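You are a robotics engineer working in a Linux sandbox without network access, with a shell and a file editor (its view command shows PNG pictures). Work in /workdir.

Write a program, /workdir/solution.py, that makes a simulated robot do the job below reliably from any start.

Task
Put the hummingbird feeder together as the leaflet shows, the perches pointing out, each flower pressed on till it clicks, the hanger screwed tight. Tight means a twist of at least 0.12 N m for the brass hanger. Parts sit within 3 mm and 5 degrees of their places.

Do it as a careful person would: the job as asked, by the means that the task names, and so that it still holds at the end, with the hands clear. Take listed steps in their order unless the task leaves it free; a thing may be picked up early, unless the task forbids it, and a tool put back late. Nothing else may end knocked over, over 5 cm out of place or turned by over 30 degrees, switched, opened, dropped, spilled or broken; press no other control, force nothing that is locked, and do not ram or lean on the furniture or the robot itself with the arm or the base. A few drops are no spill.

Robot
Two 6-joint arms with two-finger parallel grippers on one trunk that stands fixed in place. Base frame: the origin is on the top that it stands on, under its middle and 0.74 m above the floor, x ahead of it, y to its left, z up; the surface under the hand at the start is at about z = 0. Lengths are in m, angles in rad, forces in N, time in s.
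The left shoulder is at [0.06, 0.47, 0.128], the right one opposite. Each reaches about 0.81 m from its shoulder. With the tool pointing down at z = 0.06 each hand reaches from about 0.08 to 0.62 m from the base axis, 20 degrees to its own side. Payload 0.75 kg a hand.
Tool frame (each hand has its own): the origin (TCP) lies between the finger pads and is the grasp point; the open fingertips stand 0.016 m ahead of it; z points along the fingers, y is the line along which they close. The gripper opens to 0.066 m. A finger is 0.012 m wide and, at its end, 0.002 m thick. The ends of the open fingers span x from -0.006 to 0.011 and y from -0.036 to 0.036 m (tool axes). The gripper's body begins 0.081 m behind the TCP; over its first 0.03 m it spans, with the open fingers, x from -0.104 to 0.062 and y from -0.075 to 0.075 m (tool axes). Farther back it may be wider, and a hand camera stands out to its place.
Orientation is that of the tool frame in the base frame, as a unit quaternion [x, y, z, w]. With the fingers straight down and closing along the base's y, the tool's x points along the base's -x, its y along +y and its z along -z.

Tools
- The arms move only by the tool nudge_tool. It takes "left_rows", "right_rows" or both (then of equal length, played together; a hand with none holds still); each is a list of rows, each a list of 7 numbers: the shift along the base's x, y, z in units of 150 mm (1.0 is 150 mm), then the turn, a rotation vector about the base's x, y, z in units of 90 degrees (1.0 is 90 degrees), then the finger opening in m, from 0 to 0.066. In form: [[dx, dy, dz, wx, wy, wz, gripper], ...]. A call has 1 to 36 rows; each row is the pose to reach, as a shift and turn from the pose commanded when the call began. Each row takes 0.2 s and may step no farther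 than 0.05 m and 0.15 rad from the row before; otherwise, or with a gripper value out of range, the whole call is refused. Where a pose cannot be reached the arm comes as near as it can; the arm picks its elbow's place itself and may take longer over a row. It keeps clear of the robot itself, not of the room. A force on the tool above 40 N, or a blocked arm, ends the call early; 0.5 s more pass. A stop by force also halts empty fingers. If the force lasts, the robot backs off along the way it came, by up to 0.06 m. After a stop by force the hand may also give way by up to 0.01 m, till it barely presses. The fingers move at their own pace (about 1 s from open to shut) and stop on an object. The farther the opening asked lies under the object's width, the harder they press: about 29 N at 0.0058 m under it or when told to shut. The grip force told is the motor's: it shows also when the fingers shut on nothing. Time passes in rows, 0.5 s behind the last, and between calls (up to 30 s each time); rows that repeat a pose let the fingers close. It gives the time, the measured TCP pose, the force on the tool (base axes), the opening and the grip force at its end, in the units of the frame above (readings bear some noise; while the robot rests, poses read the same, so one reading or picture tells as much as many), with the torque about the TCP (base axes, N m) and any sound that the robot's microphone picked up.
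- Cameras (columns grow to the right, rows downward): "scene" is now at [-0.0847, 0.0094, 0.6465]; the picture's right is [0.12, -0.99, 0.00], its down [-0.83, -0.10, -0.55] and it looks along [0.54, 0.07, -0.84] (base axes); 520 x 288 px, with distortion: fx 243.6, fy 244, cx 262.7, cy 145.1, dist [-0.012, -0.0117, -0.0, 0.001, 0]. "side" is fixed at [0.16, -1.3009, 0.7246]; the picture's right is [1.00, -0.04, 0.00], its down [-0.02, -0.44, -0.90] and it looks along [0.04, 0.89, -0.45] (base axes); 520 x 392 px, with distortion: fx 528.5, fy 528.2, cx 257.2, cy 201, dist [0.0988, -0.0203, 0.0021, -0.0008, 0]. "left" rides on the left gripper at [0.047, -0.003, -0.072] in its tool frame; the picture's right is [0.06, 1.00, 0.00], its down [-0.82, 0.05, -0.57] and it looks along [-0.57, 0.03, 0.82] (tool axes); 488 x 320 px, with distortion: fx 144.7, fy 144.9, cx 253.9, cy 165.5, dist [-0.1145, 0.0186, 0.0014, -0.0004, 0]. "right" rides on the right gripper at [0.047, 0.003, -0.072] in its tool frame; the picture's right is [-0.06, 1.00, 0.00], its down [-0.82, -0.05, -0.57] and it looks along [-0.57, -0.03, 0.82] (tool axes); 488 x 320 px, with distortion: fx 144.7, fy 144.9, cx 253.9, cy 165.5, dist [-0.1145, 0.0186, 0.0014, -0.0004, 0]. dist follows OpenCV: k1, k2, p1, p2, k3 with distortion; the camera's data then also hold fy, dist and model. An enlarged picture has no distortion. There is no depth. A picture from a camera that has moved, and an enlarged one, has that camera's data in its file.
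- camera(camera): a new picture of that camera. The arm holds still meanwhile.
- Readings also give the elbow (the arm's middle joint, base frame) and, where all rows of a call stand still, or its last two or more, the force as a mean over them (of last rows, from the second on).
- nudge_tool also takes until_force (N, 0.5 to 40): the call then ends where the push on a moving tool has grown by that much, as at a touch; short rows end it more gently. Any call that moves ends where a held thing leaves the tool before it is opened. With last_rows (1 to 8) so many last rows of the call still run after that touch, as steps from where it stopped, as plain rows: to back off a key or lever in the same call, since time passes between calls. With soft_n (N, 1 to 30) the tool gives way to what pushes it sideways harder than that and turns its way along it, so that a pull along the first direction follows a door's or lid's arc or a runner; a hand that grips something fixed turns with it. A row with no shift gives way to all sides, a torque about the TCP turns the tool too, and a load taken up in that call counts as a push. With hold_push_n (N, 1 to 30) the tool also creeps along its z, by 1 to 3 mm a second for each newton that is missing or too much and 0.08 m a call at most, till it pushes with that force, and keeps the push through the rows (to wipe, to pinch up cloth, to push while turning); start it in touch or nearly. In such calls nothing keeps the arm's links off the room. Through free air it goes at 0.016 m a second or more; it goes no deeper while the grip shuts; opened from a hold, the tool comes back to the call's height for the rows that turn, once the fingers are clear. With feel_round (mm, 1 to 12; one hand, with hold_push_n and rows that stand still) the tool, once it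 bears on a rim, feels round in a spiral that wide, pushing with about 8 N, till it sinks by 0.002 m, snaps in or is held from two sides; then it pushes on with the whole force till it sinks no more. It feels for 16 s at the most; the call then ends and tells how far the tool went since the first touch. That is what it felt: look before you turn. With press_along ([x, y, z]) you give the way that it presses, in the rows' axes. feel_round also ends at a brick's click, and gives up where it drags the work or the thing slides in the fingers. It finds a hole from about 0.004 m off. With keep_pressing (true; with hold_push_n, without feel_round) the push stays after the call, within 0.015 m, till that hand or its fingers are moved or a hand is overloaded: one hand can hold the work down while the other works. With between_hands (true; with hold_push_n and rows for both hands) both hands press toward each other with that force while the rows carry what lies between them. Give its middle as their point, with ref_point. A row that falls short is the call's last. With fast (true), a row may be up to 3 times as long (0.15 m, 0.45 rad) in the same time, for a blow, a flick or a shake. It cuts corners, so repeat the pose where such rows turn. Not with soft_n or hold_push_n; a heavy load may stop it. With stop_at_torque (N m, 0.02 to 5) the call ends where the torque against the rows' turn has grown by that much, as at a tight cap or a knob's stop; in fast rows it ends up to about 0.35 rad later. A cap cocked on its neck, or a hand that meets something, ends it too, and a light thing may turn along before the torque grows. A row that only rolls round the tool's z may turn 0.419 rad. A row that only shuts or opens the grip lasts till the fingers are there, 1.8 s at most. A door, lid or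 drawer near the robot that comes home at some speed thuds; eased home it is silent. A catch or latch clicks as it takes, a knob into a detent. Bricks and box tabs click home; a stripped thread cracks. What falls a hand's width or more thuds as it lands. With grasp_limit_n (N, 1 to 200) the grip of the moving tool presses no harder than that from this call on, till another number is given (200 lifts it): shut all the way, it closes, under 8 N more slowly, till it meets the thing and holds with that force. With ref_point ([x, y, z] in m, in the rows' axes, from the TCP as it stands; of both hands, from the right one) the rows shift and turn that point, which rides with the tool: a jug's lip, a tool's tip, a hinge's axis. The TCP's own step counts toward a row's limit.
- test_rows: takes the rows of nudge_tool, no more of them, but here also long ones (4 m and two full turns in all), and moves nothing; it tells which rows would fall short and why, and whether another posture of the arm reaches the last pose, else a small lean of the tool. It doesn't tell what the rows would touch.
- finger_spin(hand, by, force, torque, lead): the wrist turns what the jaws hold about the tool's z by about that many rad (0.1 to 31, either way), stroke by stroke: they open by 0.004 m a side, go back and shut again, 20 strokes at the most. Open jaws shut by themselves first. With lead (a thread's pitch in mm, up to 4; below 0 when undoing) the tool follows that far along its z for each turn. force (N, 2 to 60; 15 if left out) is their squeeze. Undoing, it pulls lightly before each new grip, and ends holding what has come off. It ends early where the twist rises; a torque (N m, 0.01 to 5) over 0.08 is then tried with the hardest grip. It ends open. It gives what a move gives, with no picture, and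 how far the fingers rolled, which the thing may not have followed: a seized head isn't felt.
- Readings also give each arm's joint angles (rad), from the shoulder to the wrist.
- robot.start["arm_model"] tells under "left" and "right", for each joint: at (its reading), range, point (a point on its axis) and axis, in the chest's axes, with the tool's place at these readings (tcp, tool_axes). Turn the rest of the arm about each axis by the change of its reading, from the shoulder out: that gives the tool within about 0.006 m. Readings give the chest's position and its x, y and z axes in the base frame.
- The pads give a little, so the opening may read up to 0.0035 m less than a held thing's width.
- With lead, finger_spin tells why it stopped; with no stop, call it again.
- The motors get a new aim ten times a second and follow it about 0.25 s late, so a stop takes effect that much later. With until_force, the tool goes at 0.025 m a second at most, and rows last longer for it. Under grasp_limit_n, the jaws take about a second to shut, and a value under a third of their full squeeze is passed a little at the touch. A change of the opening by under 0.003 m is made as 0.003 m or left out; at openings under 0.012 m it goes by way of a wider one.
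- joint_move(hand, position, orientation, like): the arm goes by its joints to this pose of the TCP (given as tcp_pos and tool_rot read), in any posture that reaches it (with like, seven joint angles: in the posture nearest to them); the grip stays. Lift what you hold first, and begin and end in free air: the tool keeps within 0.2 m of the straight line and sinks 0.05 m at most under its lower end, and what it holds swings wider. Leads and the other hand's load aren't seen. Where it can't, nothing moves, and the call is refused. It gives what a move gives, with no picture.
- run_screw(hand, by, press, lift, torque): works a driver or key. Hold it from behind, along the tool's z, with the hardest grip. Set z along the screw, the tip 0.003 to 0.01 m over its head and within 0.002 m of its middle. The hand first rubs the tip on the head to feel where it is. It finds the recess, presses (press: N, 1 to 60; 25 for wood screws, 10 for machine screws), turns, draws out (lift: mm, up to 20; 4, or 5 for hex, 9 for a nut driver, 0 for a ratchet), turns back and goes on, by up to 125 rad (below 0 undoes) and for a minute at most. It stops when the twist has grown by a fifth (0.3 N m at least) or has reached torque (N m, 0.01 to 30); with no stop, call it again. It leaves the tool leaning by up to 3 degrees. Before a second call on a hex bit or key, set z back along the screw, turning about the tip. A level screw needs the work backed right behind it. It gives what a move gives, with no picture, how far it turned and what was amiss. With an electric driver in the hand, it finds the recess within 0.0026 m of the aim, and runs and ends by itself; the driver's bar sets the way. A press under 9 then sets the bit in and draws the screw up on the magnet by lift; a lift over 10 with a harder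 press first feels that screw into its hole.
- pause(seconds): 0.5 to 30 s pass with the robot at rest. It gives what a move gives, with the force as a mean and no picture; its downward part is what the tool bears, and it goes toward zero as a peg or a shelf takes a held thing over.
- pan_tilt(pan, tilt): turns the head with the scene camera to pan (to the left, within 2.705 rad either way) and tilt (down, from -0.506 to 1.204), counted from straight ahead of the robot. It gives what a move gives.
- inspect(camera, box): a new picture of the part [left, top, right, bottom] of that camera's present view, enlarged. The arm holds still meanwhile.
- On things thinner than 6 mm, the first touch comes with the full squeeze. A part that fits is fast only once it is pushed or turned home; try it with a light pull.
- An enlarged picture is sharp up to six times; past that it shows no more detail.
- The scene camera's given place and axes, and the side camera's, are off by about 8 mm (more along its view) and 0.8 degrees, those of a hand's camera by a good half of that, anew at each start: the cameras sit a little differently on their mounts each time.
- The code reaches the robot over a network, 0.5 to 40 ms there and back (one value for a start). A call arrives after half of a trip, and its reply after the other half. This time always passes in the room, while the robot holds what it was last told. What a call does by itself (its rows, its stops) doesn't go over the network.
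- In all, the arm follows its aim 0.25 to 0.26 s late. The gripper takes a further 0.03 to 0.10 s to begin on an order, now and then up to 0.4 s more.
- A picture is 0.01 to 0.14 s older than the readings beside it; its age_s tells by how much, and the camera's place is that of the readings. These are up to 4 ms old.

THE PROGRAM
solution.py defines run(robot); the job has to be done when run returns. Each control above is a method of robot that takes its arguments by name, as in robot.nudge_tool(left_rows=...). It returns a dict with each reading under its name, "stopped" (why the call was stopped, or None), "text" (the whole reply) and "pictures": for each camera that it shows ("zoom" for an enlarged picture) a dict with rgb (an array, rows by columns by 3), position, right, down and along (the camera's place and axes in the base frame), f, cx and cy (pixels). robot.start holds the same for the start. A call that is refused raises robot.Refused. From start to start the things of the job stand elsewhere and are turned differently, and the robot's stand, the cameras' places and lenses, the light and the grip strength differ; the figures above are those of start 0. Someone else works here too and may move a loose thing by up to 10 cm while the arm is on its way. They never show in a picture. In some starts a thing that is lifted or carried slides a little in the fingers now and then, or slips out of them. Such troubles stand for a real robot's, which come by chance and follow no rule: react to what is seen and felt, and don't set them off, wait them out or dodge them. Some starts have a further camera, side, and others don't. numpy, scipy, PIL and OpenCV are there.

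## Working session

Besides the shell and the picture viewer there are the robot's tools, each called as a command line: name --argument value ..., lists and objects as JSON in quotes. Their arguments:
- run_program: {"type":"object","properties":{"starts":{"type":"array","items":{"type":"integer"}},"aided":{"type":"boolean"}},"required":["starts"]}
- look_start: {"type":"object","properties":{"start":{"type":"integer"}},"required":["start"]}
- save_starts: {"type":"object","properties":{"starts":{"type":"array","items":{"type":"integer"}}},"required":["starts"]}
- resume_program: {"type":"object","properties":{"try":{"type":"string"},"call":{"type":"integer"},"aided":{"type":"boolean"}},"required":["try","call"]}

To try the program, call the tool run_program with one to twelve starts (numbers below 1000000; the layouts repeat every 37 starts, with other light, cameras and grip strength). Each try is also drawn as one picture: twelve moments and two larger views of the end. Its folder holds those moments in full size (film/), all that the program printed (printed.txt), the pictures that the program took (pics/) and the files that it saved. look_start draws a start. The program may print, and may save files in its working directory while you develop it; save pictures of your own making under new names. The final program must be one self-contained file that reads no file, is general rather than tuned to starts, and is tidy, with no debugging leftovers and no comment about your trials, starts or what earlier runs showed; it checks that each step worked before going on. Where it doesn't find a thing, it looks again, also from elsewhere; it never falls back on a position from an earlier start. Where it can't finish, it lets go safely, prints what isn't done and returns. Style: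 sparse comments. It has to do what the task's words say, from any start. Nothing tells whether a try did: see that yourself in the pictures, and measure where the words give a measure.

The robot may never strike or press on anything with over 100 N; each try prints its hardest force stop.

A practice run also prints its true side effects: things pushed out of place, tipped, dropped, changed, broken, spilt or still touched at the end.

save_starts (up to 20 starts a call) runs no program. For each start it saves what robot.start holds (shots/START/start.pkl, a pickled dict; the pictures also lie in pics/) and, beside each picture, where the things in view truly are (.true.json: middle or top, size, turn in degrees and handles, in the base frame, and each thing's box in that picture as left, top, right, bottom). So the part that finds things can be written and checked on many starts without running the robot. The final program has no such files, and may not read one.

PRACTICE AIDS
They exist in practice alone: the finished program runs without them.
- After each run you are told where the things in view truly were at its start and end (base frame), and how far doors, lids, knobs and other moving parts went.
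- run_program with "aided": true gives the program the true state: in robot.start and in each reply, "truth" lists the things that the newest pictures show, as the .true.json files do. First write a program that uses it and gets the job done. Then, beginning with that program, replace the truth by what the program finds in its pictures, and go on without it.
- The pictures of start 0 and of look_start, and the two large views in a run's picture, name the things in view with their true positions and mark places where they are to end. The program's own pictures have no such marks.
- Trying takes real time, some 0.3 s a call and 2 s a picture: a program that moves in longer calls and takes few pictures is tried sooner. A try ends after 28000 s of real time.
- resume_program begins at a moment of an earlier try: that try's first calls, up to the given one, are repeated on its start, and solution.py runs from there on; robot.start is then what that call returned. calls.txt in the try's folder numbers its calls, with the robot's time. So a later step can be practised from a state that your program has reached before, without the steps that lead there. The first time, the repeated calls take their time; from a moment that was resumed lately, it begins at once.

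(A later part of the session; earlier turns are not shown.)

```bash
cd /workdir && ls && wc -l src/*.py && cat src/a_geo.py src/b_chain.py
```

```text
__pycache__
old
pics
runs
scratch
shots
solution.py
src
start0
tools
  233 src/a_geo.py
   80 src/b_chain.py
   78 src/c_picture.py
  170 src/d_fit.py
  121 src/e_parts.py
  272 src/f_arm.py
  197 src/g_sight.py
   68 src/h_calibrate.py
  171 src/i_plan.py
  472 src/j_job.py
 1862 total
import copy
import functools
import itertools
import re

import cv2
import numpy as np
from scipy.optimize import least_squares
from scipy.spatial import ConvexHull
from scipy.spatial.transform import Rotation

X, Y, Z = np.eye(3)
DEG = np.pi / 180


def norm(v):
    return np.linalg.norm(v, axis=-1)


def unit(v):
    v = np.asarray(v, float)
    return v / np.maximum(norm(v), 1e-12)[..., None]


def rot(w):
    return cv2.Rodrigues(np.asarray(w, float))[0]


def rotvec(R):
    return Rotation.from_matrix(R[:3, :3]).as_rotvec()


def pose(p=(0, 0, 0), R=None):
    T = np.eye(4)
    T[:3, 3] = p
    if R is not None:
        T[:3, :3] = R
    return T


def turn(w):
    return pose(R=rot(w))


def inv(T):
    return pose(-T[:3, :3].T @ T[:3, 3], T[:3, :3].T)


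def apply(T, P):
    return np.asarray(P, float) @ T[:3, :3].T + T[:3, 3]


def angle(a, b):
    return np.arctan2(norm(np.cross(a, b)), np.dot(a, b))


def align(a, b):
    """The least rotation that takes direction a to b."""
    return rot(unit(np.cross(a, b)) * angle(a, b))


def heading(a):
    return np.array([np.cos(a), np.sin(a), 0.0])


def bearing(v):
    return np.arctan2(v[1], v[0])


def flat(v):
    return np.asarray(v, float) * [1, 1, 0]


def raised(T, by):
    return pose(Z * by) @ T


def swung(T, w, about):
    """T turned by the rotation vector w about a point."""
    return pose(about) @ turn(w) @ pose(-about) @ T


def wrap(a, period=2 * np.pi):
    return (a + period / 2) % period - period / 2


def frame(z, x):
    z = unit(z)
    y = unit(np.cross(z, x))
    return np.column_stack([np.cross(y, z), y, z])


def along(a, b, step):
    n = max(1, int(norm(b - a) / step))
    return a + (np.arange(n)[:, None] + 0.5) / n * (b - a), np.tile(unit(b - a), (n, 1))


class Tube:
    """A cylinder about the z of its frame, hollow if inner is given."""

    def __init__(self, outer, z0, z1, inner=0.0, at=(0, 0, 0), R=None, solid=True, drawn="tbs"):
        self.outer, self.inner, self.z0, self.z1 = outer, inner, z0, z1
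        self.T, self.solid, self.drawn = pose(at, R), solid, drawn
        self.back = inv(self.T)
        self.middle, self.size = apply(self.T, Z * (z0 + z1) / 2), np.hypot(outer, (z1 - z0) / 2)

    def moved(self, T):
        T = T @ self.T
        return Tube(self.outer, self.z0, self.z1, self.inner, T[:3, 3], T[:3, :3], self.solid, self.drawn)

    def hit(self, eye, dirs, grow=0.0):
        o, d = apply(self.back, eye), dirs @ self.T[:3, :3]
        a = np.maximum(d[:, 0] ** 2 + d[:, 1] ** 2, 1e-12)
        mid = -(d[:, :2] @ o[:2]) / a
        near = o[0] ** 2 + o[1] ** 2 - a * mid ** 2

        def span(r):
            half = np.sqrt(np.maximum(r * r - near, 0) / a)
            return mid - half, mid + half

        dz = np.where(np.abs(d[:, 2]) < 1e-9, 1e-9, d[:, 2])
        s0, s1 = (self.z0 - grow - o[2]) / dz, (self.z1 + grow - o[2]) / dz
        t0, t1 = span(self.outer + grow)
        t0, t1 = np.maximum(t0, np.minimum(s0, s1)), np.minimum(t1, np.maximum(s0, s1))
        if self.inner:
            h0, h1 = span(self.inner - grow)
            t0 = np.where((t0 >= h0) & (t0 < h1), h1, t0)
        return np.where((t0 < t1) & (t1 > 0), t0, np.inf)

    def distance(self, P):
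        Q = apply(self.back, P)
        r = np.hypot(Q[:, 0], Q[:, 1])
        a = np.maximum(r - self.outer, self.inner - r) if self.inner else r - self.outer
        b = np.maximum(Q[:, 2] - self.z1, self.z0 - Q[:, 2])
        return np.hypot(np.maximum(a, 0), np.maximum(b, 0)) + np.minimum(np.maximum(a, b), 0)

    def edges(self, eye, step):
        o, out = apply(self.back, eye), []
        circles = dict(t=(self.outer, self.z1), b=(self.outer, self.z0),
                       T=(self.inner, self.z1), B=(self.inner, self.z0))
        for key, (r, z) in circles.items():
            if key in self.drawn:
                n = max(8, int(2 * np.pi * r / step))
                c, s = np.cos(np.arange(n) * 2 * np.pi / n), np.sin(np.arange(n) * 2 * np.pi / n)
                out.append((np.column_stack([r * c, r * s, np.full(n, z)]), np.column_stack([-s, c, 0 * c])))
        far = np.hypot(o[0], o[1])
        if "s" in self.drawn and far > self.outer:
            for side in (-1, 1):
                p = self.outer * heading(bearing(o) + side * np.arccos(self.outer / far))
                out.append(along(p + Z * self.z0, p + Z * self.z1, step))
        return [(apply(self.T, P), D @ self.T[:3, :3].T) for P, D in out]


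class Block:
    """The convex hull of some corners."""

    def __init__(self, corners, solid=True, lines=None):
        self.corners, self.solid = np.array(corners, float), solid
        self.middle = self.corners.mean(0)
        self.size = norm(self.corners - self.middle).max()
        hull = ConvexHull(self.corners)
        self.planes = hull.equations[np.unique(hull.equations.round(5), axis=0, return_index=True)[1]]
        on = np.abs(self.corners @ self.planes[:, :3].T + self.planes[:, 3]) < 1e-3
        self.lines = lines if lines is not None else [
            (i, j) for i in range(len(on)) for j in range(i) if (on[i] & on[j]).sum() > 1]

    def moved(self, T):
        return Block(apply(T, self.corners), self.solid, self.lines)

    def hit(self, eye, dirs, grow=0.0):
        slope = dirs @ self.planes[:, :3].T
        slope = np.where(np.abs(slope) < 1e-9, 1e-9, slope)
        t = (np.reshape(grow, (-1, 1)) - (self.planes[:, :3] @ eye + self.planes[:, 3])) / slope
        t0, t1 = np.where(slope < 0, t, -np.inf).max(1), np.where(slope > 0, t, np.inf).min(1)
        return np.where((t0 < t1) & (t1 > 0), t0, np.inf)

    def distance(self, P):
        return (P @ self.planes[:, :3].T + self.planes[:, 3]).max(1)

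    def edges(self, eye, step):
        return [along(self.corners[i], self.corners[j], step) for i, j in self.lines]


def box(xs, ys, zs, T=np.eye(4), **options):
    return Block(apply(T, [(x, y, z) for x in xs for y in ys for z in zs]), **options)


def first_hit(shapes, eye, dirs, grow=0.0):
    t = np.full(len(dirs), np.inf)
    for shape in shapes:
        if shape.solid:
            to = shape.middle - eye
            near = to @ to - (dirs @ to) ** 2 < (shape.size + 2 * grow) ** 2
            if near.any():
                t[near] = np.minimum(t[near], shape.hit(eye, dirs[near], grow))
    return t


class Model:
    """Shapes, each with the name of its colour."""

    def __init__(self, colour, shapes):
        self.shapes, self.colours = list(shapes), [colour] * len(shapes)

    def plus(self, other, T=np.eye(4)):
        both = Model(None, self.shapes + [shape.moved(T) for shape in other.shapes])
        both.colours = self.colours + other.colours
        return both

    def distance(self, P):
        """The least distance of these points from the model, below 0 if one is inside."""
        return min(shape.distance(P).min(initial=1e3) for shape in self.shapes if shape.solid)

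    def points(self):
        """Points all over its edges."""
        eyes = [500 * heading(k * np.pi / 4) + 30 * Z for k in range(3)]
        P = np.vstack([P for eye in eyes for shape in self.shapes for P, _ in shape.edges(eye, 2.5)])
        return P[np.unique(P.round(1), axis=0, return_index=True)[1]]

    def edges(self, eye, step, gap):
        """Visible edge points, their directions, the side of the background (0: neither) and their shapes."""
        found = [(P, D, np.full(len(P), k)) for k, shape in enumerate(self.shapes) for P, D in shape.edges(eye, step)]
        P, D, owner = (np.concatenate(v) for v in zip(*found))
        far, dirs = norm(P - eye), unit(P - eye)
        solid = np.array([shape.solid for shape in self.shapes])[owner]
        seen = norm(np.cross(dirs, D)) > 0.12
        for k, shape in enumerate(self.shapes):
            if shape.solid:
                seen &= shape.hit(eye, dirs, np.where((owner == k) | ~solid, -0.03, 0.03)) > far
        P, D = P[seen], D[seen]
        side = unit(np.cross(D, P - eye)) * gap
        free = np.isinf(first_hit(self.shapes, eye, unit(np.vstack([P + side, P - side]) - eye))).reshape(2, -1)
        return P, D, free[0].astype(int) - free[1], owner[seen]
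JOINTS = [0, 1, 3, 4, 5, 6]


def read_pose(reply, hand):
    return pose(np.array(reply[hand + "_tcp_pos"]) * 1000,
                Rotation.from_quat(reply[hand + "_tool_rot"]).as_matrix())


def twist(A, B):
    """Shift and turn, in base axes, from pose A to pose B."""
    return np.r_[B[:3, 3] - A[:3, 3], rotvec(B[:3, :3] @ A[:3, :3].T)]


class Chain:
    """Kinematics of one arm."""

    def __init__(self, start, hand):
        model = start["arm_model"][hand]
        chest = pose(np.array(start["chest position"]) * 1000, np.array(start["chest axes"]).T)
        self.home = np.array(model["at"])[JOINTS]
        self.low, self.high = np.array(model["range"])[JOINTS].T
        self.points = apply(chest, np.array(model["point"])[JOINTS] * 1000)
        self.axes = unit(np.array(model["axis"])[JOINTS] @ chest[:3, :3].T)
        tool = np.array(model["tool_axes"])
        self.tool = chest @ pose(np.array(model["tcp"]) * 1000, frame(tool[2], tool[0]))
        self.span = norm(self.points[2] - self.points[1]) + norm(self.points[4] - self.points[2]) - 13

    def links(self, q):
        T, points, axes = np.eye(4), [], []
        for point, axis, by in zip(self.points, self.axes, q - self.home):
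            points.append(apply(T, point))
            axes.append(T[:3, :3] @ axis)
            R = rot(axis * by)
            T = T @ pose(point - R @ point, R)
        return T @ self.tool, np.array(points), np.array(axes)

    def forward(self, q):
        return self.links(q)[0]

    def slack(self, q):
        """How much farther the arm could stretch."""
        points = self.links(q)[1]
        return self.span - norm(points[4] - points[1])

    def jacobian(self, q):
        T, points, axes = self.links(q)
        return T, np.vstack([np.cross(axes, T[:3, 3] - points).T, axes.T])

    def refine(self, goal, q):
        for _ in range(40):
            T, J = self.jacobian(q)
            e = twist(T, goal)
            if norm(e[:3]) < 0.005 and norm(e[3:]) < 2e-5:
                return q
            W = np.array([1, 1, 1, 200, 200, 200])
            J = J * W[:, None]
            dq = np.linalg.solve(J.T @ J + 4 * np.eye(6), J.T @ (e * W))
            q = q + dq * min(1, 0.4 / np.abs(dq).max())
        return None

    def allows(self, q):
        """Whether the joints are off their ends, the wrist is bent and the elbow keeps over the table."""
        elbow, inside = self.links(q)[1][2], (q > self.low + 0.08).all() and (q < self.high - 0.08).all()
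        return inside and q[4] > 0.25 and abs(elbow[1]) < 632 and elbow[0] > -170

    def inverse(self, goal):
        """The elbow-up joint angles for a tool pose, or None if it is out of reach."""
        wrist = apply(goal, apply(inv(self.tool), self.points[4])) - self.points[0]
        was = self.points[4] - self.points[0]
        swing = wrap(bearing(wrist) - bearing(was)) * self.axes[0, 2]
        if norm(wrist + self.points[0] - self.points[1]) > self.span:
            return None
        q = np.array([self.home[0] + swing, 0.2, 1.5, 0, 1.4, 0])
        T, _, axes = self.links(q)
        q[5] = bearing(T[:3, :3].T @ align(goal[:3, 2], T[:3, 2]) @ goal[:3, 0]) * (axes[5] @ T[:3, 2])
        q = self.refine(goal, q)
        if q is None or abs(q[3]) > 1.6:
            return None
        q[5] = wrap(q[5])
        return q if self.allows(q) else None
```

```bash
cd /workdir && cat src/e_parts.py src/f_arm.py
```

```text
QUARTERS = [turn(Z * k * np.pi / 2) for k in range(4)]
TIPS = np.array([2.5, 0, 15.3])


class Hold:
    """A way to grip a part: the point between the jaws, the width there and how far the tips reach past it.

    `sides` gives a penalty for each direction, in the part's axes, in which the camera may stand.
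    `pads` is where the point is to be in the tool's axes."""

    def __init__(self, point, width, depth, sides=None, x=TIPS[0]):
        self.point, self.width, self.depth, self.sides = np.array(point, float), width, depth, sides or {0: 0}
        self.pads = np.array([x, 0, TIPS[2] - depth])


class Kind:
    """A sort of part.

    Its seats are poses in the basin's axes, and it fits them in `spins` ways. Lowered onto one, it can first
    catch at the height `entry`, and is out of everything's way at `clear`. `mark` is the middle of its bulk."""

    def __init__(self, name, model, mark, holds, seats=(), spins=24, entry=0.0, clear=45.0):
        self.name, self.model, self.mark, self.holds = name, model, np.array(mark, float), holds
        self.seats, self.spins, self.entry, self.clear = seats, spins, entry, clear
        self.colour, self.points = dict(dim="slate", gilt="brass").get(model.colours[0], model.colours[0]), model.points()
        self.radius = norm(self.points - self.mark).max()
        self.bounds = Model(None, [Tube(norm(flat(self.points)).max(), 0, self.points[:, 2].max())])

    def lowest(self, W):
        return apply(W, self.points)[:, 2].min()


def basin_shapes():
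    shapes = [Tube(70, 29, 30, 67, drawn="tT"), Tube(69.8, 1.7, 29, 65, drawn="b"), Tube(65, 1, 3, drawn=""),
              Tube(8, 3, 54, drawn="s")]
    for T in QUARTERS:
        at = apply(T, [46, 0, 0])
        shapes += [box((66, 92), (-9.05, 9.05), (0.55, 7.5), T), box((79.1, 86.9), (-3.9, 3.9), (7.5, 21.7), T),
                   Tube(8.1, 3, 43.6, at=at, drawn="s"), Tube(5.45, 30, 45.6, at=at, drawn="t")]
    return shapes


def perch_shapes():
    return [box((-7.35, 7.35), (-7.35, 7.35), (0, 16)), box((-4.45, 4.45), (-4.45, 4.45), (15.99, 16.01), solid=False),
            box((6.35, 31), (-2.9, 2.9), (0.8, 5.4)), Tube(2.8, -24, 24, at=(31, 0, 3), R=rot(X * np.pi / 2))]


def cover_shapes():
    holes = [Tube(8.2, 0, 9.5, at=apply(T, [46, 0, 0]), solid=False, drawn="t") for T in QUARTERS]
    return [Tube(74.2, 0, 9.5, drawn="tb"), Tube(16, 9.5, 34, 8.4, drawn="tTs")] + holes


def flower_shapes():
    petals = [Tube(8.85, 20, 22.4, at=9.1 * heading(k * 72 * DEG), drawn="tb") for k in range(5)]
    return [Tube(11.4, 0, 20, 9.1, drawn="bsB"), Tube(4.5, 20, 22.41, drawn="t", solid=False),
            Tube(8, 20, 22.3, drawn="")] + petals


def hanger_shapes():
    shapes = [Tube(12, 0, 16), Tube(2.3, 16, 50, drawn="s")]
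    for k in range(16):
        out = np.array([np.cos(k * np.pi / 8), 0, np.sin(k * np.pi / 8)])
        shapes.append(Tube(2.3, -2.75, 2.75, at=out * 12.6 + Z * 62.6, R=frame(np.cross(out, Y), Y), drawn="s"))
    return shapes


def around(radius, z):
    return [T @ pose([radius, 0, z]) for T in QUARTERS]


BASIN = Kind("basin", Model("white", basin_shapes()).plus(Model("brass", [Tube(2.5, 54, 94, drawn="ts")])),
             (0, 0, 20), [Hold((0, 0, 45), 16, 7)])
PERCH = Kind("perch", Model("red", perch_shapes()), (2, 0, 9),
             [Hold((0, 0, 10.5), 14.7, 4.3, {180: 0, 0: 0.8, 90: 1, 270: 1}),
              Hold((0, 0, 13.5), 14.7, 2.5, {180: 1, 0: 1.8, 90: 2, 270: 2}),
              Hold((19, 0, 3.5), 5.8, 2.5, {180: 2, 0: 2.5})],
             around(83, 7.5), spins=1, entry=14.2)
GASKET = Kind("gasket", Model("teal", [Tube(70, 8.2, 10.5, 62.7, drawn="tbT"), Tube(65, 0, 8.2, 62.7, drawn="bB")]),
              (0, 0, 6), [Hold((0, 66.35, 9), 7.3, 3, {0: 0, 180: 0})], [pose(Z * 21.8)], entry=8.2, clear=86)
COVER = Kind("cover", Model("red", cover_shapes()), (0, 0, 10), [Hold((0, 0, 22), 32, 8)],
             [pose(Z * 27)], spins=4, entry=11.7, clear=80)
GUARD = Kind("bee guard", Model("dim", [Tube(4.2, 1.5, 15.3, drawn="s"), Tube(3, 0, 2, drawn="b"),
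                                        Tube(7.45, 15.3, 23.4), Tube(5.5, 20, 24.8, drawn="t")]),
             (0, 0, 17), [Hold((0, 0, 19.8), 14.9, 3.3)], around(46, 29.6), entry=16)
FLOWER = Kind("flower", Model("yellow", flower_shapes()), (0, 0, 16),
              [Hold((0, 0, 21.2), 35.4, 5), Hold((0, 0, 7), 22.8, 4, {0: 1})], around(46, 36.8), entry=18.3)
MOAT = Kind("ant moat", Model("green", [Tube(25, 20, 21, 21.8, drawn="tT"), Tube(22, 0, 20, 21, drawn="b"),
                                        Tube(21.8, 0, 3, 3.5, drawn=""), Tube(8, 3, 25, 3.5, drawn="tTs")]),
            (0, 0, 14), [Hold((0, 0, 20), 16, 5), Hold((0, 0, 20.5), 50, 5, {0: 1.5})], [pose(Z * 60.8)],
            entry=33.2, clear=56)
HANGER = Kind("hanger", Model("gilt", hanger_shapes()), (0, 0, 9), [Hold((0, 0, 9.5), 24, 4.5, x=1)],
              [pose(Z * 85.8)], entry=8.2, clear=35)
STEPS = [PERCH, GASKET, COVER, GUARD, FLOWER, MOAT, HANGER]


@functools.lru_cache(None)
def fingers(gap):
    tip = [(x, y, TIPS[2]) for y in (0, 1.5) for x in (8, -2)]
    waist = [(x, y, -25) for y in (4, 20) for x in (15.8, -16.6)]
    knee = [(x, y, z) for y in (4.5, 23) for x, z in ((23, -40), (30, -50), (26, -60), (-25, -55))]
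    shapes = []
    for side in (-1, 1):
        for corners, lines in ((tip + waist, [(0, 1), (0, 2), (0, 4), (2, 6), (1, 5)]), (waist + knee, [])):
            shapes.append(Block([(x, side * (gap / 2 + y), z) for x, y, z in corners], lines=lines))
    return Model("dark", shapes)


@functools.lru_cache(None)
def gripper(gap):
    """The fingers with the rail, the camera, the motor and the wrist."""
    def slab(profile, half):
        return Block([(x, y, z) for x, z in profile for y in (-half, half)])

    return fingers(gap).plus(Model("dark", [
        box((-20, 20), (-75, 75), (-95, -73)), slab([(35, -66), (57, -70), (65, -82), (44, -135), (0, -95)], 22),
        slab([(0, -81), (-95, -96), (-104, -121), (-60, -135), (0, -135)], 27), box((-35, 44), (-35, 35), (-205, -95))]))


@functools.lru_cache(None)
def corners(gap):
    return np.vstack([shape.corners for shape in gripper(gap).shapes])
DOWN = np.diag([-1.0, 1.0, -1.0])
ROW_UNITS = np.array([150] * 3 + [np.pi / 2] * 3)
STIFFNESS = np.array([200, 200, 200, 100, 100, 50])
NOTHING = np.zeros((0, 3))


class Trouble(Exception):
    """A step went wrong in a way that a fresh attempt may mend."""


def downward(p, yaw, tilt=0.0):
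    """A tool pose with the camera on the side `yaw`; a tilt above 0 lowers the camera."""
    return pose(p, rot(Z * (yaw + np.pi)) @ rot(-Y * tilt) @ DOWN)


def camera_side(T):
    return bearing(T[:3, 1]) + np.pi / 2


def backed(T, by):
    return T @ pose(-Z * by)


class Arm:
    """One arm, moved in true poses: zero errors and the friction of its joints are made up for."""

    def __init__(self, robot, hand):
        self.robot, self.hand = robot, hand
        self.chain = Chain(robot.start, hand)
        self.shoulder = flat(self.chain.points[0])
        self.lens = Picture(robot.start["pictures"][hand])
        self.told_mount = inv(read_pose(robot.start, hand)) @ self.lens.place
        self.mount = self.told_mount
        self.offsets = np.zeros(6)
        self.snaps, self.parked, self.known = 0, False, False
        self.note(robot.start)
        self.opening, self.load = min(self.gap, 66), None
        self.aim, self.way = self.q.copy(), np.zeros(6)
        self.play = np.array([7, 9, 7, 3, 3, 3]) * 1e-3
        self.doubt = np.tile(np.diag([15e-3, 4e-3]) ** 2, (6, 1, 1))

    def note(self, reply):
        self.reply = reply
        told = np.array(reply[self.hand + "_joint angles"])[JOINTS]
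        q = self.chain.refine(read_pose(reply, self.hand), told)
        self.q = told if q is None else q
        self.gap = reply[self.hand + "_finger_gap"] * 1000
        self.force = np.array(reply[self.hand + "_contact_force"])
        self.snaps += bool(re.search(r"heard:.*(snap|click)", reply["text"]))

    def forget_aim(self):
        self.aim = self.q.copy()
        self.doubt[:, 0, 0] += 15e-3 ** 2

    @property
    def tool(self):
        return self.chain.forward(self.q + self.offsets)

    def joints_for(self, T):
        q = self.chain.inverse(T)
        return q - self.offsets if q is not None and self.chain.allows(q - self.offsets) else None

    def strain(self, T):
        """How awkward a pose is: 0 at ease, about 1 with the arm stretched or the wrist at its end."""
        q = self.joints_for(T)
        return np.inf if q is None else ramp(self.chain.slack(q), 18, 0) + ramp(abs(q[5]), 2.6, 3.0)

    def rows(self, aims):
        start = self.chain.forward(self.aim)
        return {self.hand + "_rows": [[*twist(start, self.chain.forward(q)) / ROW_UNITS, self.opening / 1000]
                                      for q in aims]}

    def send(self, aims, **options):
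        """Command these joint angles, one after the other. Gives the reason if the robot stopped."""
        self.parked, steps = False, [self.aim]
        for q in aims:
            step = twist(self.chain.forward(steps[-1]), self.chain.forward(q))
            n = int(max(norm(step[:3]) / 45, norm(step[3:]) / 0.135, np.abs(q - steps[-1]).max() / 0.3)) + 1
            steps += list(np.linspace(steps[-1], q, n + 1)[1:])
        for first in range(1, len(steps), 24):
            part = steps[first:first + 24]
            self.note(self.robot.nudge_tool(**self.rows(part), **options))
            self.aim = part[-1].copy()
            if self.reply["stopped"] or "out of reach" in self.reply["text"] or norm(self.aim - self.q) > 0.25:
                self.forget_aim()
                return self.reply["stopped"] or "it fell short"

    def follow(self, path, free=True):
        """Run through joint angles, leading each joint by its play. In free air, learn from where it ends."""
        aims, last, aim, began = [], self.q, self.aim, self.q
        for q in path:
            moves = np.abs(q - last) > 8e-4
            self.way = np.where(moves, np.sign(q - last), self.way)
            aim = np.where(moves, q + self.way * self.play, aim)
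            last = np.where(moves, q, last)
            aims.append(aim)
        stopped = self.send(aims)
        if stopped:
            raise Trouble(f"the {self.hand} arm was stopped: {stopped}")
        if free:
            self.learn(began)

    def learn(self, began):
        """A Kalman step for each joint: how far off the aim is, and how wide the play."""
        far = norm(self.q - began)
        for j, P in enumerate(self.doubt):
            P += np.diag([0.04 * far + 5e-4, 3e-4]) ** 2
            h = np.array([1, self.way[j]])
            miss = self.aim[j] - self.q[j] - self.way[j] * self.play[j]
            if abs(self.q[j] - began[j]) < 1e-3 and -2 * self.play[j] < miss * self.way[j] < 0:
                continue
            gain = P @ h / (h @ P @ h + (2.5e-3 + min(0.02 * far, 4e-3)) ** 2)
            P -= np.outer(gain, h @ P)
            self.aim[j] -= gain[0] * miss
            self.play[j] = np.clip(self.play[j] + gain[1] * miss, 1e-3, 0.03)

    def limber(self):
        """Rock all joints to and fro to learn their play."""
        middle = self.q
        for side in (1, -1, 1, -1, 1, -1):
            self.follow([middle + side * np.array([6, 6, -6, 6, 6, 6]) * s for s in (5e-4, 1.5e-3)])

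    def line(self, goal, q0, step):
        """Joint angles along a straight line of the tool's point."""
        q1 = self.joints_for(goal)
        if q1 is None:
            raise Trouble(f"the {self.hand} arm cannot reach {goal[:3, 3].round()}")
        turns = [self.chain.forward(q0 + (q1 - q0) * s + self.offsets) for s in np.linspace(0, 1, 9)]
        turned = 8 * max(norm(twist(A, B)[3:]) for A, B in zip(turns, turns[1:]))
        p0 = turns[0][:3, 3]
        n = int(max(norm(goal[:3, 3] - p0) / step, turned / 0.12)) + 1
        path = []
        for s in np.arange(1, n + 1) / n:
            q = q0 + (q1 - q0) * s + self.offsets
            on_line = self.chain.refine(pose(p0 + (goal[:3, 3] - p0) * s, self.chain.forward(q)[:3, :3]), q)
            path.append((q if on_line is None else on_line) - self.offsets)
        return path

    def legs(self, goals, step):
        legs = []
        for goal in goals:
            legs.append(self.line(goal, legs[-1][-1] if legs else self.q, step))
        return legs

    def glide(self, path, free=True):
        before = path[-2] if len(path) > 1 else self.q
        if norm(path[-1] - before) > 0.03:
            path = path[:-1] + [path[-1] + unit(before - path[-1]) * 0.012, path[-1]]
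        self.follow(path, free)

    def move(self, *goals, step=35.0, free=True):
        self.glide(sum(self.legs(goals, step), []), free)

    def within_reach(self, T, about=None):
        """T, leant toward the middle of the arm's range and turned off the wrist's end as far as it takes."""
        about = T[:3, 3] if about is None else about
        axis = unit(np.cross(about - self.shoulder, Z)) * np.sign(norm(flat(about) - self.shoulder) - 330)
        for lean, spin in itertools.product(range(0, 60, 5), (0, 15, -15)):
            leant = swung(swung(T, Z * spin * DEG, about), axis * lean * DEG, about)
            if self.joints_for(leant) is not None:
                return leant
        return T

    def miss(self, goal):
        return goal[:3, 3] - self.tool[:3, 3]

    def settle(self, goal, within=0.5, tries=4):
        for _ in range(tries):
            if norm(self.miss(goal) * [1, 1, 0.5]) < within:
                break
            self.move(goal)

    def press(self, force):
        """Bear straight down: each joint's aim is set off by its share of the force."""
        lead = self.chain.jacobian(self.q + self.offsets)[1][2] / 1000 * -force / STIFFNESS
        self.follow([self.q + lead * share for share in (0.7, 1, 1)], free=False)

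    def grip(self, opening):
        self.opening = float(np.clip(opening, 0, 66))
        self.send([self.aim])

    def lowest(self, T):
        low = apply(T, corners(round(self.gap)))[:, 2].min()
        return min(low, self.load.kind.lowest(T @ self.load.H)) if self.load else low

    def room(self, T, points):
        """How far the hand and its load stay from these points."""
        P = apply(inv(T), points)
        room = gripper(round(max(self.gap, self.opening))).distance(P)
        return min(room, self.load.kind.bounds.distance(apply(inv(self.load.H), P))) if self.load else room

    def clearance(self, T, gap):
        """Roughly how far the hand stays from the room that the robot keeps free round the arm's foot and the post."""
        balls = np.array([(0, side * y, z, r) for side in (-1, 1)
                          for y, z, r in ((gap / 2 + 5, -20, 26), (gap / 2 + 2, -67, 46), (57, -91, 37))]
                         + [(57, 0, -90, 25), (-90, 0, -118, 32), (0, 0, -155, 35), (0, 0, -210, 35)])
        P = apply(T, balls[:, :3])
        body = ((self.shoulder, 30, 109), (self.shoulder, 124, 46), (0, 30, 46), (0, 600, 14))
        return min((np.hypot(norm(flat(P) - foot), np.maximum(P[:, 2] - top, 0)) - radius - balls[:, 3]).min()
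                   for foot, top, radius in body)

    def hindered(self, path):
        """The numbers of those joint angles at which the arm would meet the robot's body."""
        if all(self.clearance(self.chain.forward(q + self.offsets), self.opening) > 35 for q in path):
            return []
        if abs(self.gap - self.opening) > 3 and not self.load:
            self.grip(self.opening)
        picked = np.unique(np.linspace(0, len(path) - 1, 24).round().astype(int))
        text = self.robot.test_rows(**self.rows([path[k] for k in picked]))["text"]
        short = re.search(r"fall short: rows? ([\d, ]+)", text)
        return [picked[int(k) - 1] for k in re.findall(r"\d+", short[1])] if short else []

    def admits(self, *poses):
        """Whether the arm can take these poses in turn, and the last one with some way to spare."""
        p = flat(poses[-1][:3, 3])
        body = min((self.shoulder, 0 * p), key=lambda centre: norm(centre - p))
        qs = [self.joints_for(T) for T in (*poses, pose(7 * unit(body - p) - 2 * Z) @ poses[-1])]
        if any(q is None for q in qs) or any(self.clearance(T, self.opening) < -4 for T in poses):
            return False
        return all(k < 3 for k in self.hindered(list(np.linspace(self.q, qs[0], 5)[1:-1]) + qs))

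    def routes(self, goal):
        for height in (52, 80, 110, 140, 180):
            ends = [self.within_reach(raised(T, max(0, height - self.lowest(T)))) for T in (self.tool, goal)]
            yield ends
            if min(T[0, 3] for T in ends) < 260:
                out = [self.within_reach(pose(X * max(0, 260 - T[0, 3])) @ T) for T in ends]
                yield [ends[0], *out, ends[1]]

    def travel(self, goal, tall=NOTHING):
        """Up, across and down, by the lowest route that passes the points of the tall things."""
        fallback, least = None, min(8, *(self.clearance(T, self.opening) - 2 for T in (self.tool, goal)))
        for stops in self.routes(goal):
            try:
                legs = self.legs(stops + [goal], 40)
            except Trouble:
                continue
            across = np.array(sum(legs[1:-1], legs[0][-1:]))
            poses = [self.chain.forward(q + self.offsets) for q in (*across, *(across[1:] + across[:-1]) / 2)]
            if all(map(self.chain.allows, across[1:-1])) and all(
                    self.lowest(T) > 44 and self.room(T, tall) > 11 and self.clearance(T, self.opening) > least
                    for T in poses):
                fallback = sum(legs, [])
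                if not self.hindered(fallback):
                    break
        if fallback is None:
            raise Trouble(f"the {self.hand} arm finds no way to {goal[:3, 3].round()}")
        self.glide(fallback)

    def park(self, tall=NOTHING):
        if not self.parked:
            self.travel(downward([270, 560 * np.sign(self.shoulder[1]), 200], np.pi), tall)
            self.parked = True

    def view(self, pic, T):
        """The picture as taken from the tool pose T."""
        pic.tool, pic.place, pic.hidden = T, T @ self.mount, [(fingers(round(self.gap)), T)]
        return pic

    def picture(self, P):
        """An enlarged picture of the hand's camera that takes in these points."""
        uv = self.lens.project(apply(inv(self.tool @ self.mount), P))
        pic = enlarged(self.robot, self.hand, self.lens, uv)
        q = self.chain.refine(pic.place @ inv(self.told_mount), self.q)
        pic.q = self.q if q is None else q
        return self.view(pic, self.chain.forward(pic.q + self.offsets))

    def facing(self, point, distance, yaw, tilt=0.0, lean=15 * DEG):
        """The tool pose from which the camera sees a point `lean` off the fingers' direction."""
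        T = downward((0, 0, 0), yaw, tilt)
        seen = self.mount[:3, 3] + distance * np.array([-np.sin(lean), 0, np.cos(lean)])
        return self.within_reach(pose(point - apply(T, seen)) @ T, point)
```

```bash
cd /workdir && cat src/i_plan.py
```

```text
class Grasp:
    """A part between the jaws. H is its pose in the tool's axes; `skew` is what the closing jaws will turn away."""

    def __init__(self, kind, hold, H, skew=np.eye(4)):
        self.kind, self.hold, self.H, self.skew = kind, hold, H, skew
        self.point = apply(inv(H), hold.pads)
        self.opening = min(66, round(hold.width + 12))

    def tool(self, W):
        return W @ inv(self.H) @ self.skew


@functools.lru_cache(None)
def grips(kind):
    """Tool poses, in a part's axes, in which the hand meets it only at a hold, each with a penalty."""
    found = []
    for hold in kind.holds:
        for side, pitch in itertools.product(hold.sides, range(-168, 181, 12)):
            G = downward(hold.point, side * DEG, pitch * DEG) @ pose(-hold.pads)
            if gripper(hold.width + 2).distance(apply(inv(G), kind.points)) > -0.1:
                found.append((hold, G, hold.sides[side] + abs(pitch) / 30))
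    return found


@functools.lru_cache(None)
def probes(gap):
    """Points on the ends of the fingers, and on the rest of the hand."""
    P = gripper(gap).points()
    return P[P[:, 2] > -12][::2], P[(P[:, 2] < -25) & (P[:, 2] > -140)][::9]


def body_cost(arm, top, T, gap):
    """How near the hand comes to the things on the table, to the leaflet behind them and to the robot."""
    P = apply(T, probes(gap)[1])
    clearance = arm.clearance(T, gap)
    if P[:, 2].min() < 6 or clearance < -4:
        return np.inf
    things = np.clip(sample(top.heights, top.pixels(P)[None])[0] + 10 - P[:, 2], 0, 30).max() / 6
    leaflet = max(0, (P[:, 0] - 0.5 * P[:, 2]).max() - 455) / 15
    return things + leaflet + 2.5 * ramp(clearance, 20, -4)


class Surroundings:
    """The heights of what a picture shows round a part."""

    def __init__(self, pic, kind, W):
        floor = kind.lowest(W)
        self.pic, self.table = pic, floor if floor < 5 else floor - 10 if floor < 15 else 0
        grid = np.stack(np.meshgrid(np.arange(0, pic.width, 2), np.arange(0, pic.height, 2)), -1)
        far = pic.depth(pic.ground(grid, 0), pic.hidden + [(kind.model, W)], 1.8).reshape(grid.shape[:2])
        other = cv2.resize(np.isinf(far).astype(np.float32), (pic.width, pic.height))
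        self.heights = self.table + np.maximum(10 * tint(pic, "wood"), 32 * ramp(clutter(pic), 0.3, 0.7)) * other

    def cost(self, T, grasp):
        P = apply(T, np.vstack([probes(gap)[0] for gap in (grasp.opening, grasp.opening - 9)]))
        sunk = np.clip(sample(self.heights, self.pic.pixels(P)[None])[0] + 1 - P[:, 2], 0, 8)
        return np.sort(sunk)[-16:].mean() / 2.5


def ranked_grasps(arm, top, pic, kind, W):
    """All ways to grip a part where it lies: their costs, their numbers among its grips, and the grasps."""
    around, level = Surroundings(pic, kind, W), bearing(W[:3, :3].T @ Z)
    spins, skews = level + np.arange(24) * 15 * DEG, [(0, 0)]
    if kind is PERCH:
        spins, skews = [0], list(itertools.product((0, -13, 13), (0, -20, 20)))
    elif kind is FLOWER:
        spins = np.r_[spins, (18 + 36 * np.arange(10)) * DEG]
    found = []
    for (number, (hold, G, cost)), spin, skew in itertools.product(enumerate(grips(kind)), spins, skews):
        H = inv(turn(Z * spin) @ G)
        askew = swung(np.eye(4), np.array([skew[0], 0, skew[1]]) * DEG, hold.pads)
        T = W @ inv(H) @ askew
        tilt, roll = angle(T[:3, 2], -Z), abs(T[2, 1])
        short = max(0, around.table + 1.2 - apply(T, corners(round(hold.width)))[:, 2].min()) if tilt < 1 else np.inf
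        if short > 0.7 * hold.depth:
            continue
        grasp = Grasp(kind, hold, pose(Z * short / np.cos(tilt)) @ H, askew)
        T = grasp.tool(W)
        cost += tilt / 1.5 + 2 * roll + short / 3 + norm(np.array(skew)) / 16
        cost += abs(wrap(camera_side(T) - camera_side(arm.tool))) / 8
        if kind is FLOWER:
            cost += abs(wrap(spin / DEG - 18, 36)) / 36
        found.append((cost + around.cost(T, grasp) + body_cost(arm, top, T, grasp.opening), number, grasp))
    return sorted((entry for entry in found if np.isfinite(entry[0])), key=lambda entry: entry[0])


def placement(arm, grasp, basin, seats, solid):
    """The best pose on a free seat, in the basin's axes, for a part in this grasp, or None."""
    kind, options = grasp.kind, []
    if kind is HANGER and angle(grasp.H[:3, 2], -Z) > 7 * DEG:
        return None
    for seat, k in itertools.product(seats, range(kind.spins)):
        goal = seat @ turn(Z * 2 * np.pi * k / kind.spins)
        T = basin @ goal @ inv(grasp.H)
        if angle(T[:3, 2], -Z) > 58 * DEG or apply(T, corners(grasp.opening))[:, 2].min() < 4:
            continue
        cost = abs(wrap(camera_side(T) - camera_side(arm.tool))) / 6 + norm(flat(T[:3, 3]) - arm.shoulder) / 150
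        options.append((cost - 0.6 * heading(camera_side(T)) @ unit(flat(basin[:3, 3] - T[:3, 3]) + 20 * Z), goal, T))
    best = (np.inf, None)
    for cost, goal, T in sorted(options, key=lambda option: option[0]):
        if cost < best[0]:
            P = apply(inv(T), solid)
            tips, body = (gripper(round(grasp.hold.width + 3)).distance(P[(P[:, 2] > -12) == end]) for end in (True, False))
            cost += ramp(body, 12, 3) * 2 + arm.strain(raised(T, kind.clear)) if tips > 0 and body > 3 else np.inf
            if cost < best[0] and arm.admits(raised(T, kind.clear), T):
                best = (cost, goal)
    return best[1]


def free_spot(arm, top, basin):
    """A level, empty place where this arm works at ease."""
    wood = tint(top, "wood") > 0.5
    taken = cv2.morphologyEx((clutter(top) > 0.5).astype(np.uint8), cv2.MORPH_OPEN, top.ring(0, 2)) > 0
    wood = cv2.medianBlur(wood.astype(np.uint8), 9) > 0
    room = np.minimum(np.minimum(np.maximum(top.distances(wood), top.distances(~wood)), 55) + 25, top.distances(taken))
    P = flat(top.P)
    for middle in top.spots(GASKET, 1):
        room = np.minimum(room, norm(P - flat(middle)) - 70)
    room = np.min([room, norm(P - flat(basin[:3, 3])) - 135, norm(P) - 150, 450 - P[..., 0], P[..., 0] - 120,
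                   480 - np.abs(P[..., 1])], 0)
    room -= np.maximum(np.abs(norm(P - arm.shoulder) - 330) - 50, 0) / 3
    best = np.unravel_index(room.argmax(), room.shape)
    return P[best] + Z * 10 * wood[best]


def set_down_pose(arm, top, grasp, spot, solid, upright):
    """A tool pose that puts the part down at a spot, upright or on its side with its top toward the arm. Or None."""
    kind, options = grasp.kind, []
    wanted = 0 if upright else 99 if kind is HANGER else 80
    for degrees in range(-48, 57):
        T = downward((0, 0, 0), 0, degrees * DEG)
        T = pose(flat(spot - apply(T @ grasp.H, kind.mark)) + Z * (spot[2] - kind.lowest(T @ grasp.H))) @ T
        lean, P = angle((T @ grasp.H)[:3, 2], Z) / DEG, apply(T, corners(grasp.opening))
        if P[:, 2].min() > spot[2] + 0.5 and P[corners(grasp.opening)[:, 2] < -30, 2].min() > spot[2] + 5:
            options.append((abs(lean - wanted), T))
    off, T = min(options, key=lambda option: option[0], default=(np.inf, None))
    if off > (4 if upright and kind is GUARD else 11):
        return None

    def awkward(T):
        turning = abs(wrap(camera_side(T) - camera_side(arm.tool))) / 6
        facing = camera_side(T) if upright else bearing((T @ grasp.H)[:, 2])
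        astray = abs(wrap(facing - bearing(arm.shoulder - spot))) * (0.25 if upright else 2)
        return body_cost(arm, top, T, grasp.opening) + arm.strain(raised(T, 60)) + turning + astray

    for T in sorted((swung(T, Z * k * 20 * DEG, spot) for k in range(18)), key=awkward)[:6]:
        if gripper(grasp.opening).distance(apply(inv(T), solid)) > 12 and arm.admits(raised(T, 60), T):
            return T


def basin_site(arms, top, seen):
    """Where the basin, now at `seen` in the top view, has room for its perches and both arms reach all over it."""
    taken = np.maximum(clutter(top), tint(top, "wood")) * (norm(flat(top.P - seen[:3, 3])) > 62) > 0.5
    room = top.distances(cv2.morphologyEx(taken.astype(np.uint8), cv2.MORPH_OPEN, top.ring(0, 3)) > 0)
    limb = [(0, 0), (35, 0), (30, 30), (62, 0), (50, 50), (68, 25), (68, -25), (85, 20), (85, -20), (100, 0),
            (114, 0), (114, 24), (114, -24)]
    footprint = np.vstack([apply(T, [(x, y, 0) for x, y in limb]) for T in QUARTERS])

    def cost(W):
        p = flat(W[:3, 3])
        gaps = sample(room, top.pixels(apply(W, footprint))[None])[0]
        crowded = 3 * ramp(gaps.min(), 22, 4) + (gaps < 4).sum() + 2 * ramp(gaps, 40, 10).mean()
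        far = sum(max(0, norm(p - arm.shoulder) - easy) / 35 for arm, easy in zip(arms, (465, 505)))
        wrist = ramp(abs(wrap(bearing(W[:, 0]) - bearing(arms[0].shoulder - p), np.pi / 2)), 25 * DEG, 12 * DEG)
        post = ramp(min(norm(flat(apply(W @ T, 185 * X))) for T in QUARTERS), 125, 70)
        return crowded + far + wrist + 2 * post

    yaws = bearing(seen[:, 0]) + np.arange(-45, 46, 7.5) * DEG
    best = min((pose([x, y, 0], rot(Z * yaw)) for x in range(180, 350, 10) for y in range(-70, 150, 10) for yaw in yaws),
               key=lambda W: cost(W) + norm(flat(W[:3, 3] - seen[:3, 3])) / 1000)
    return best if cost(best) < cost(seen) - 0.6 else None
```

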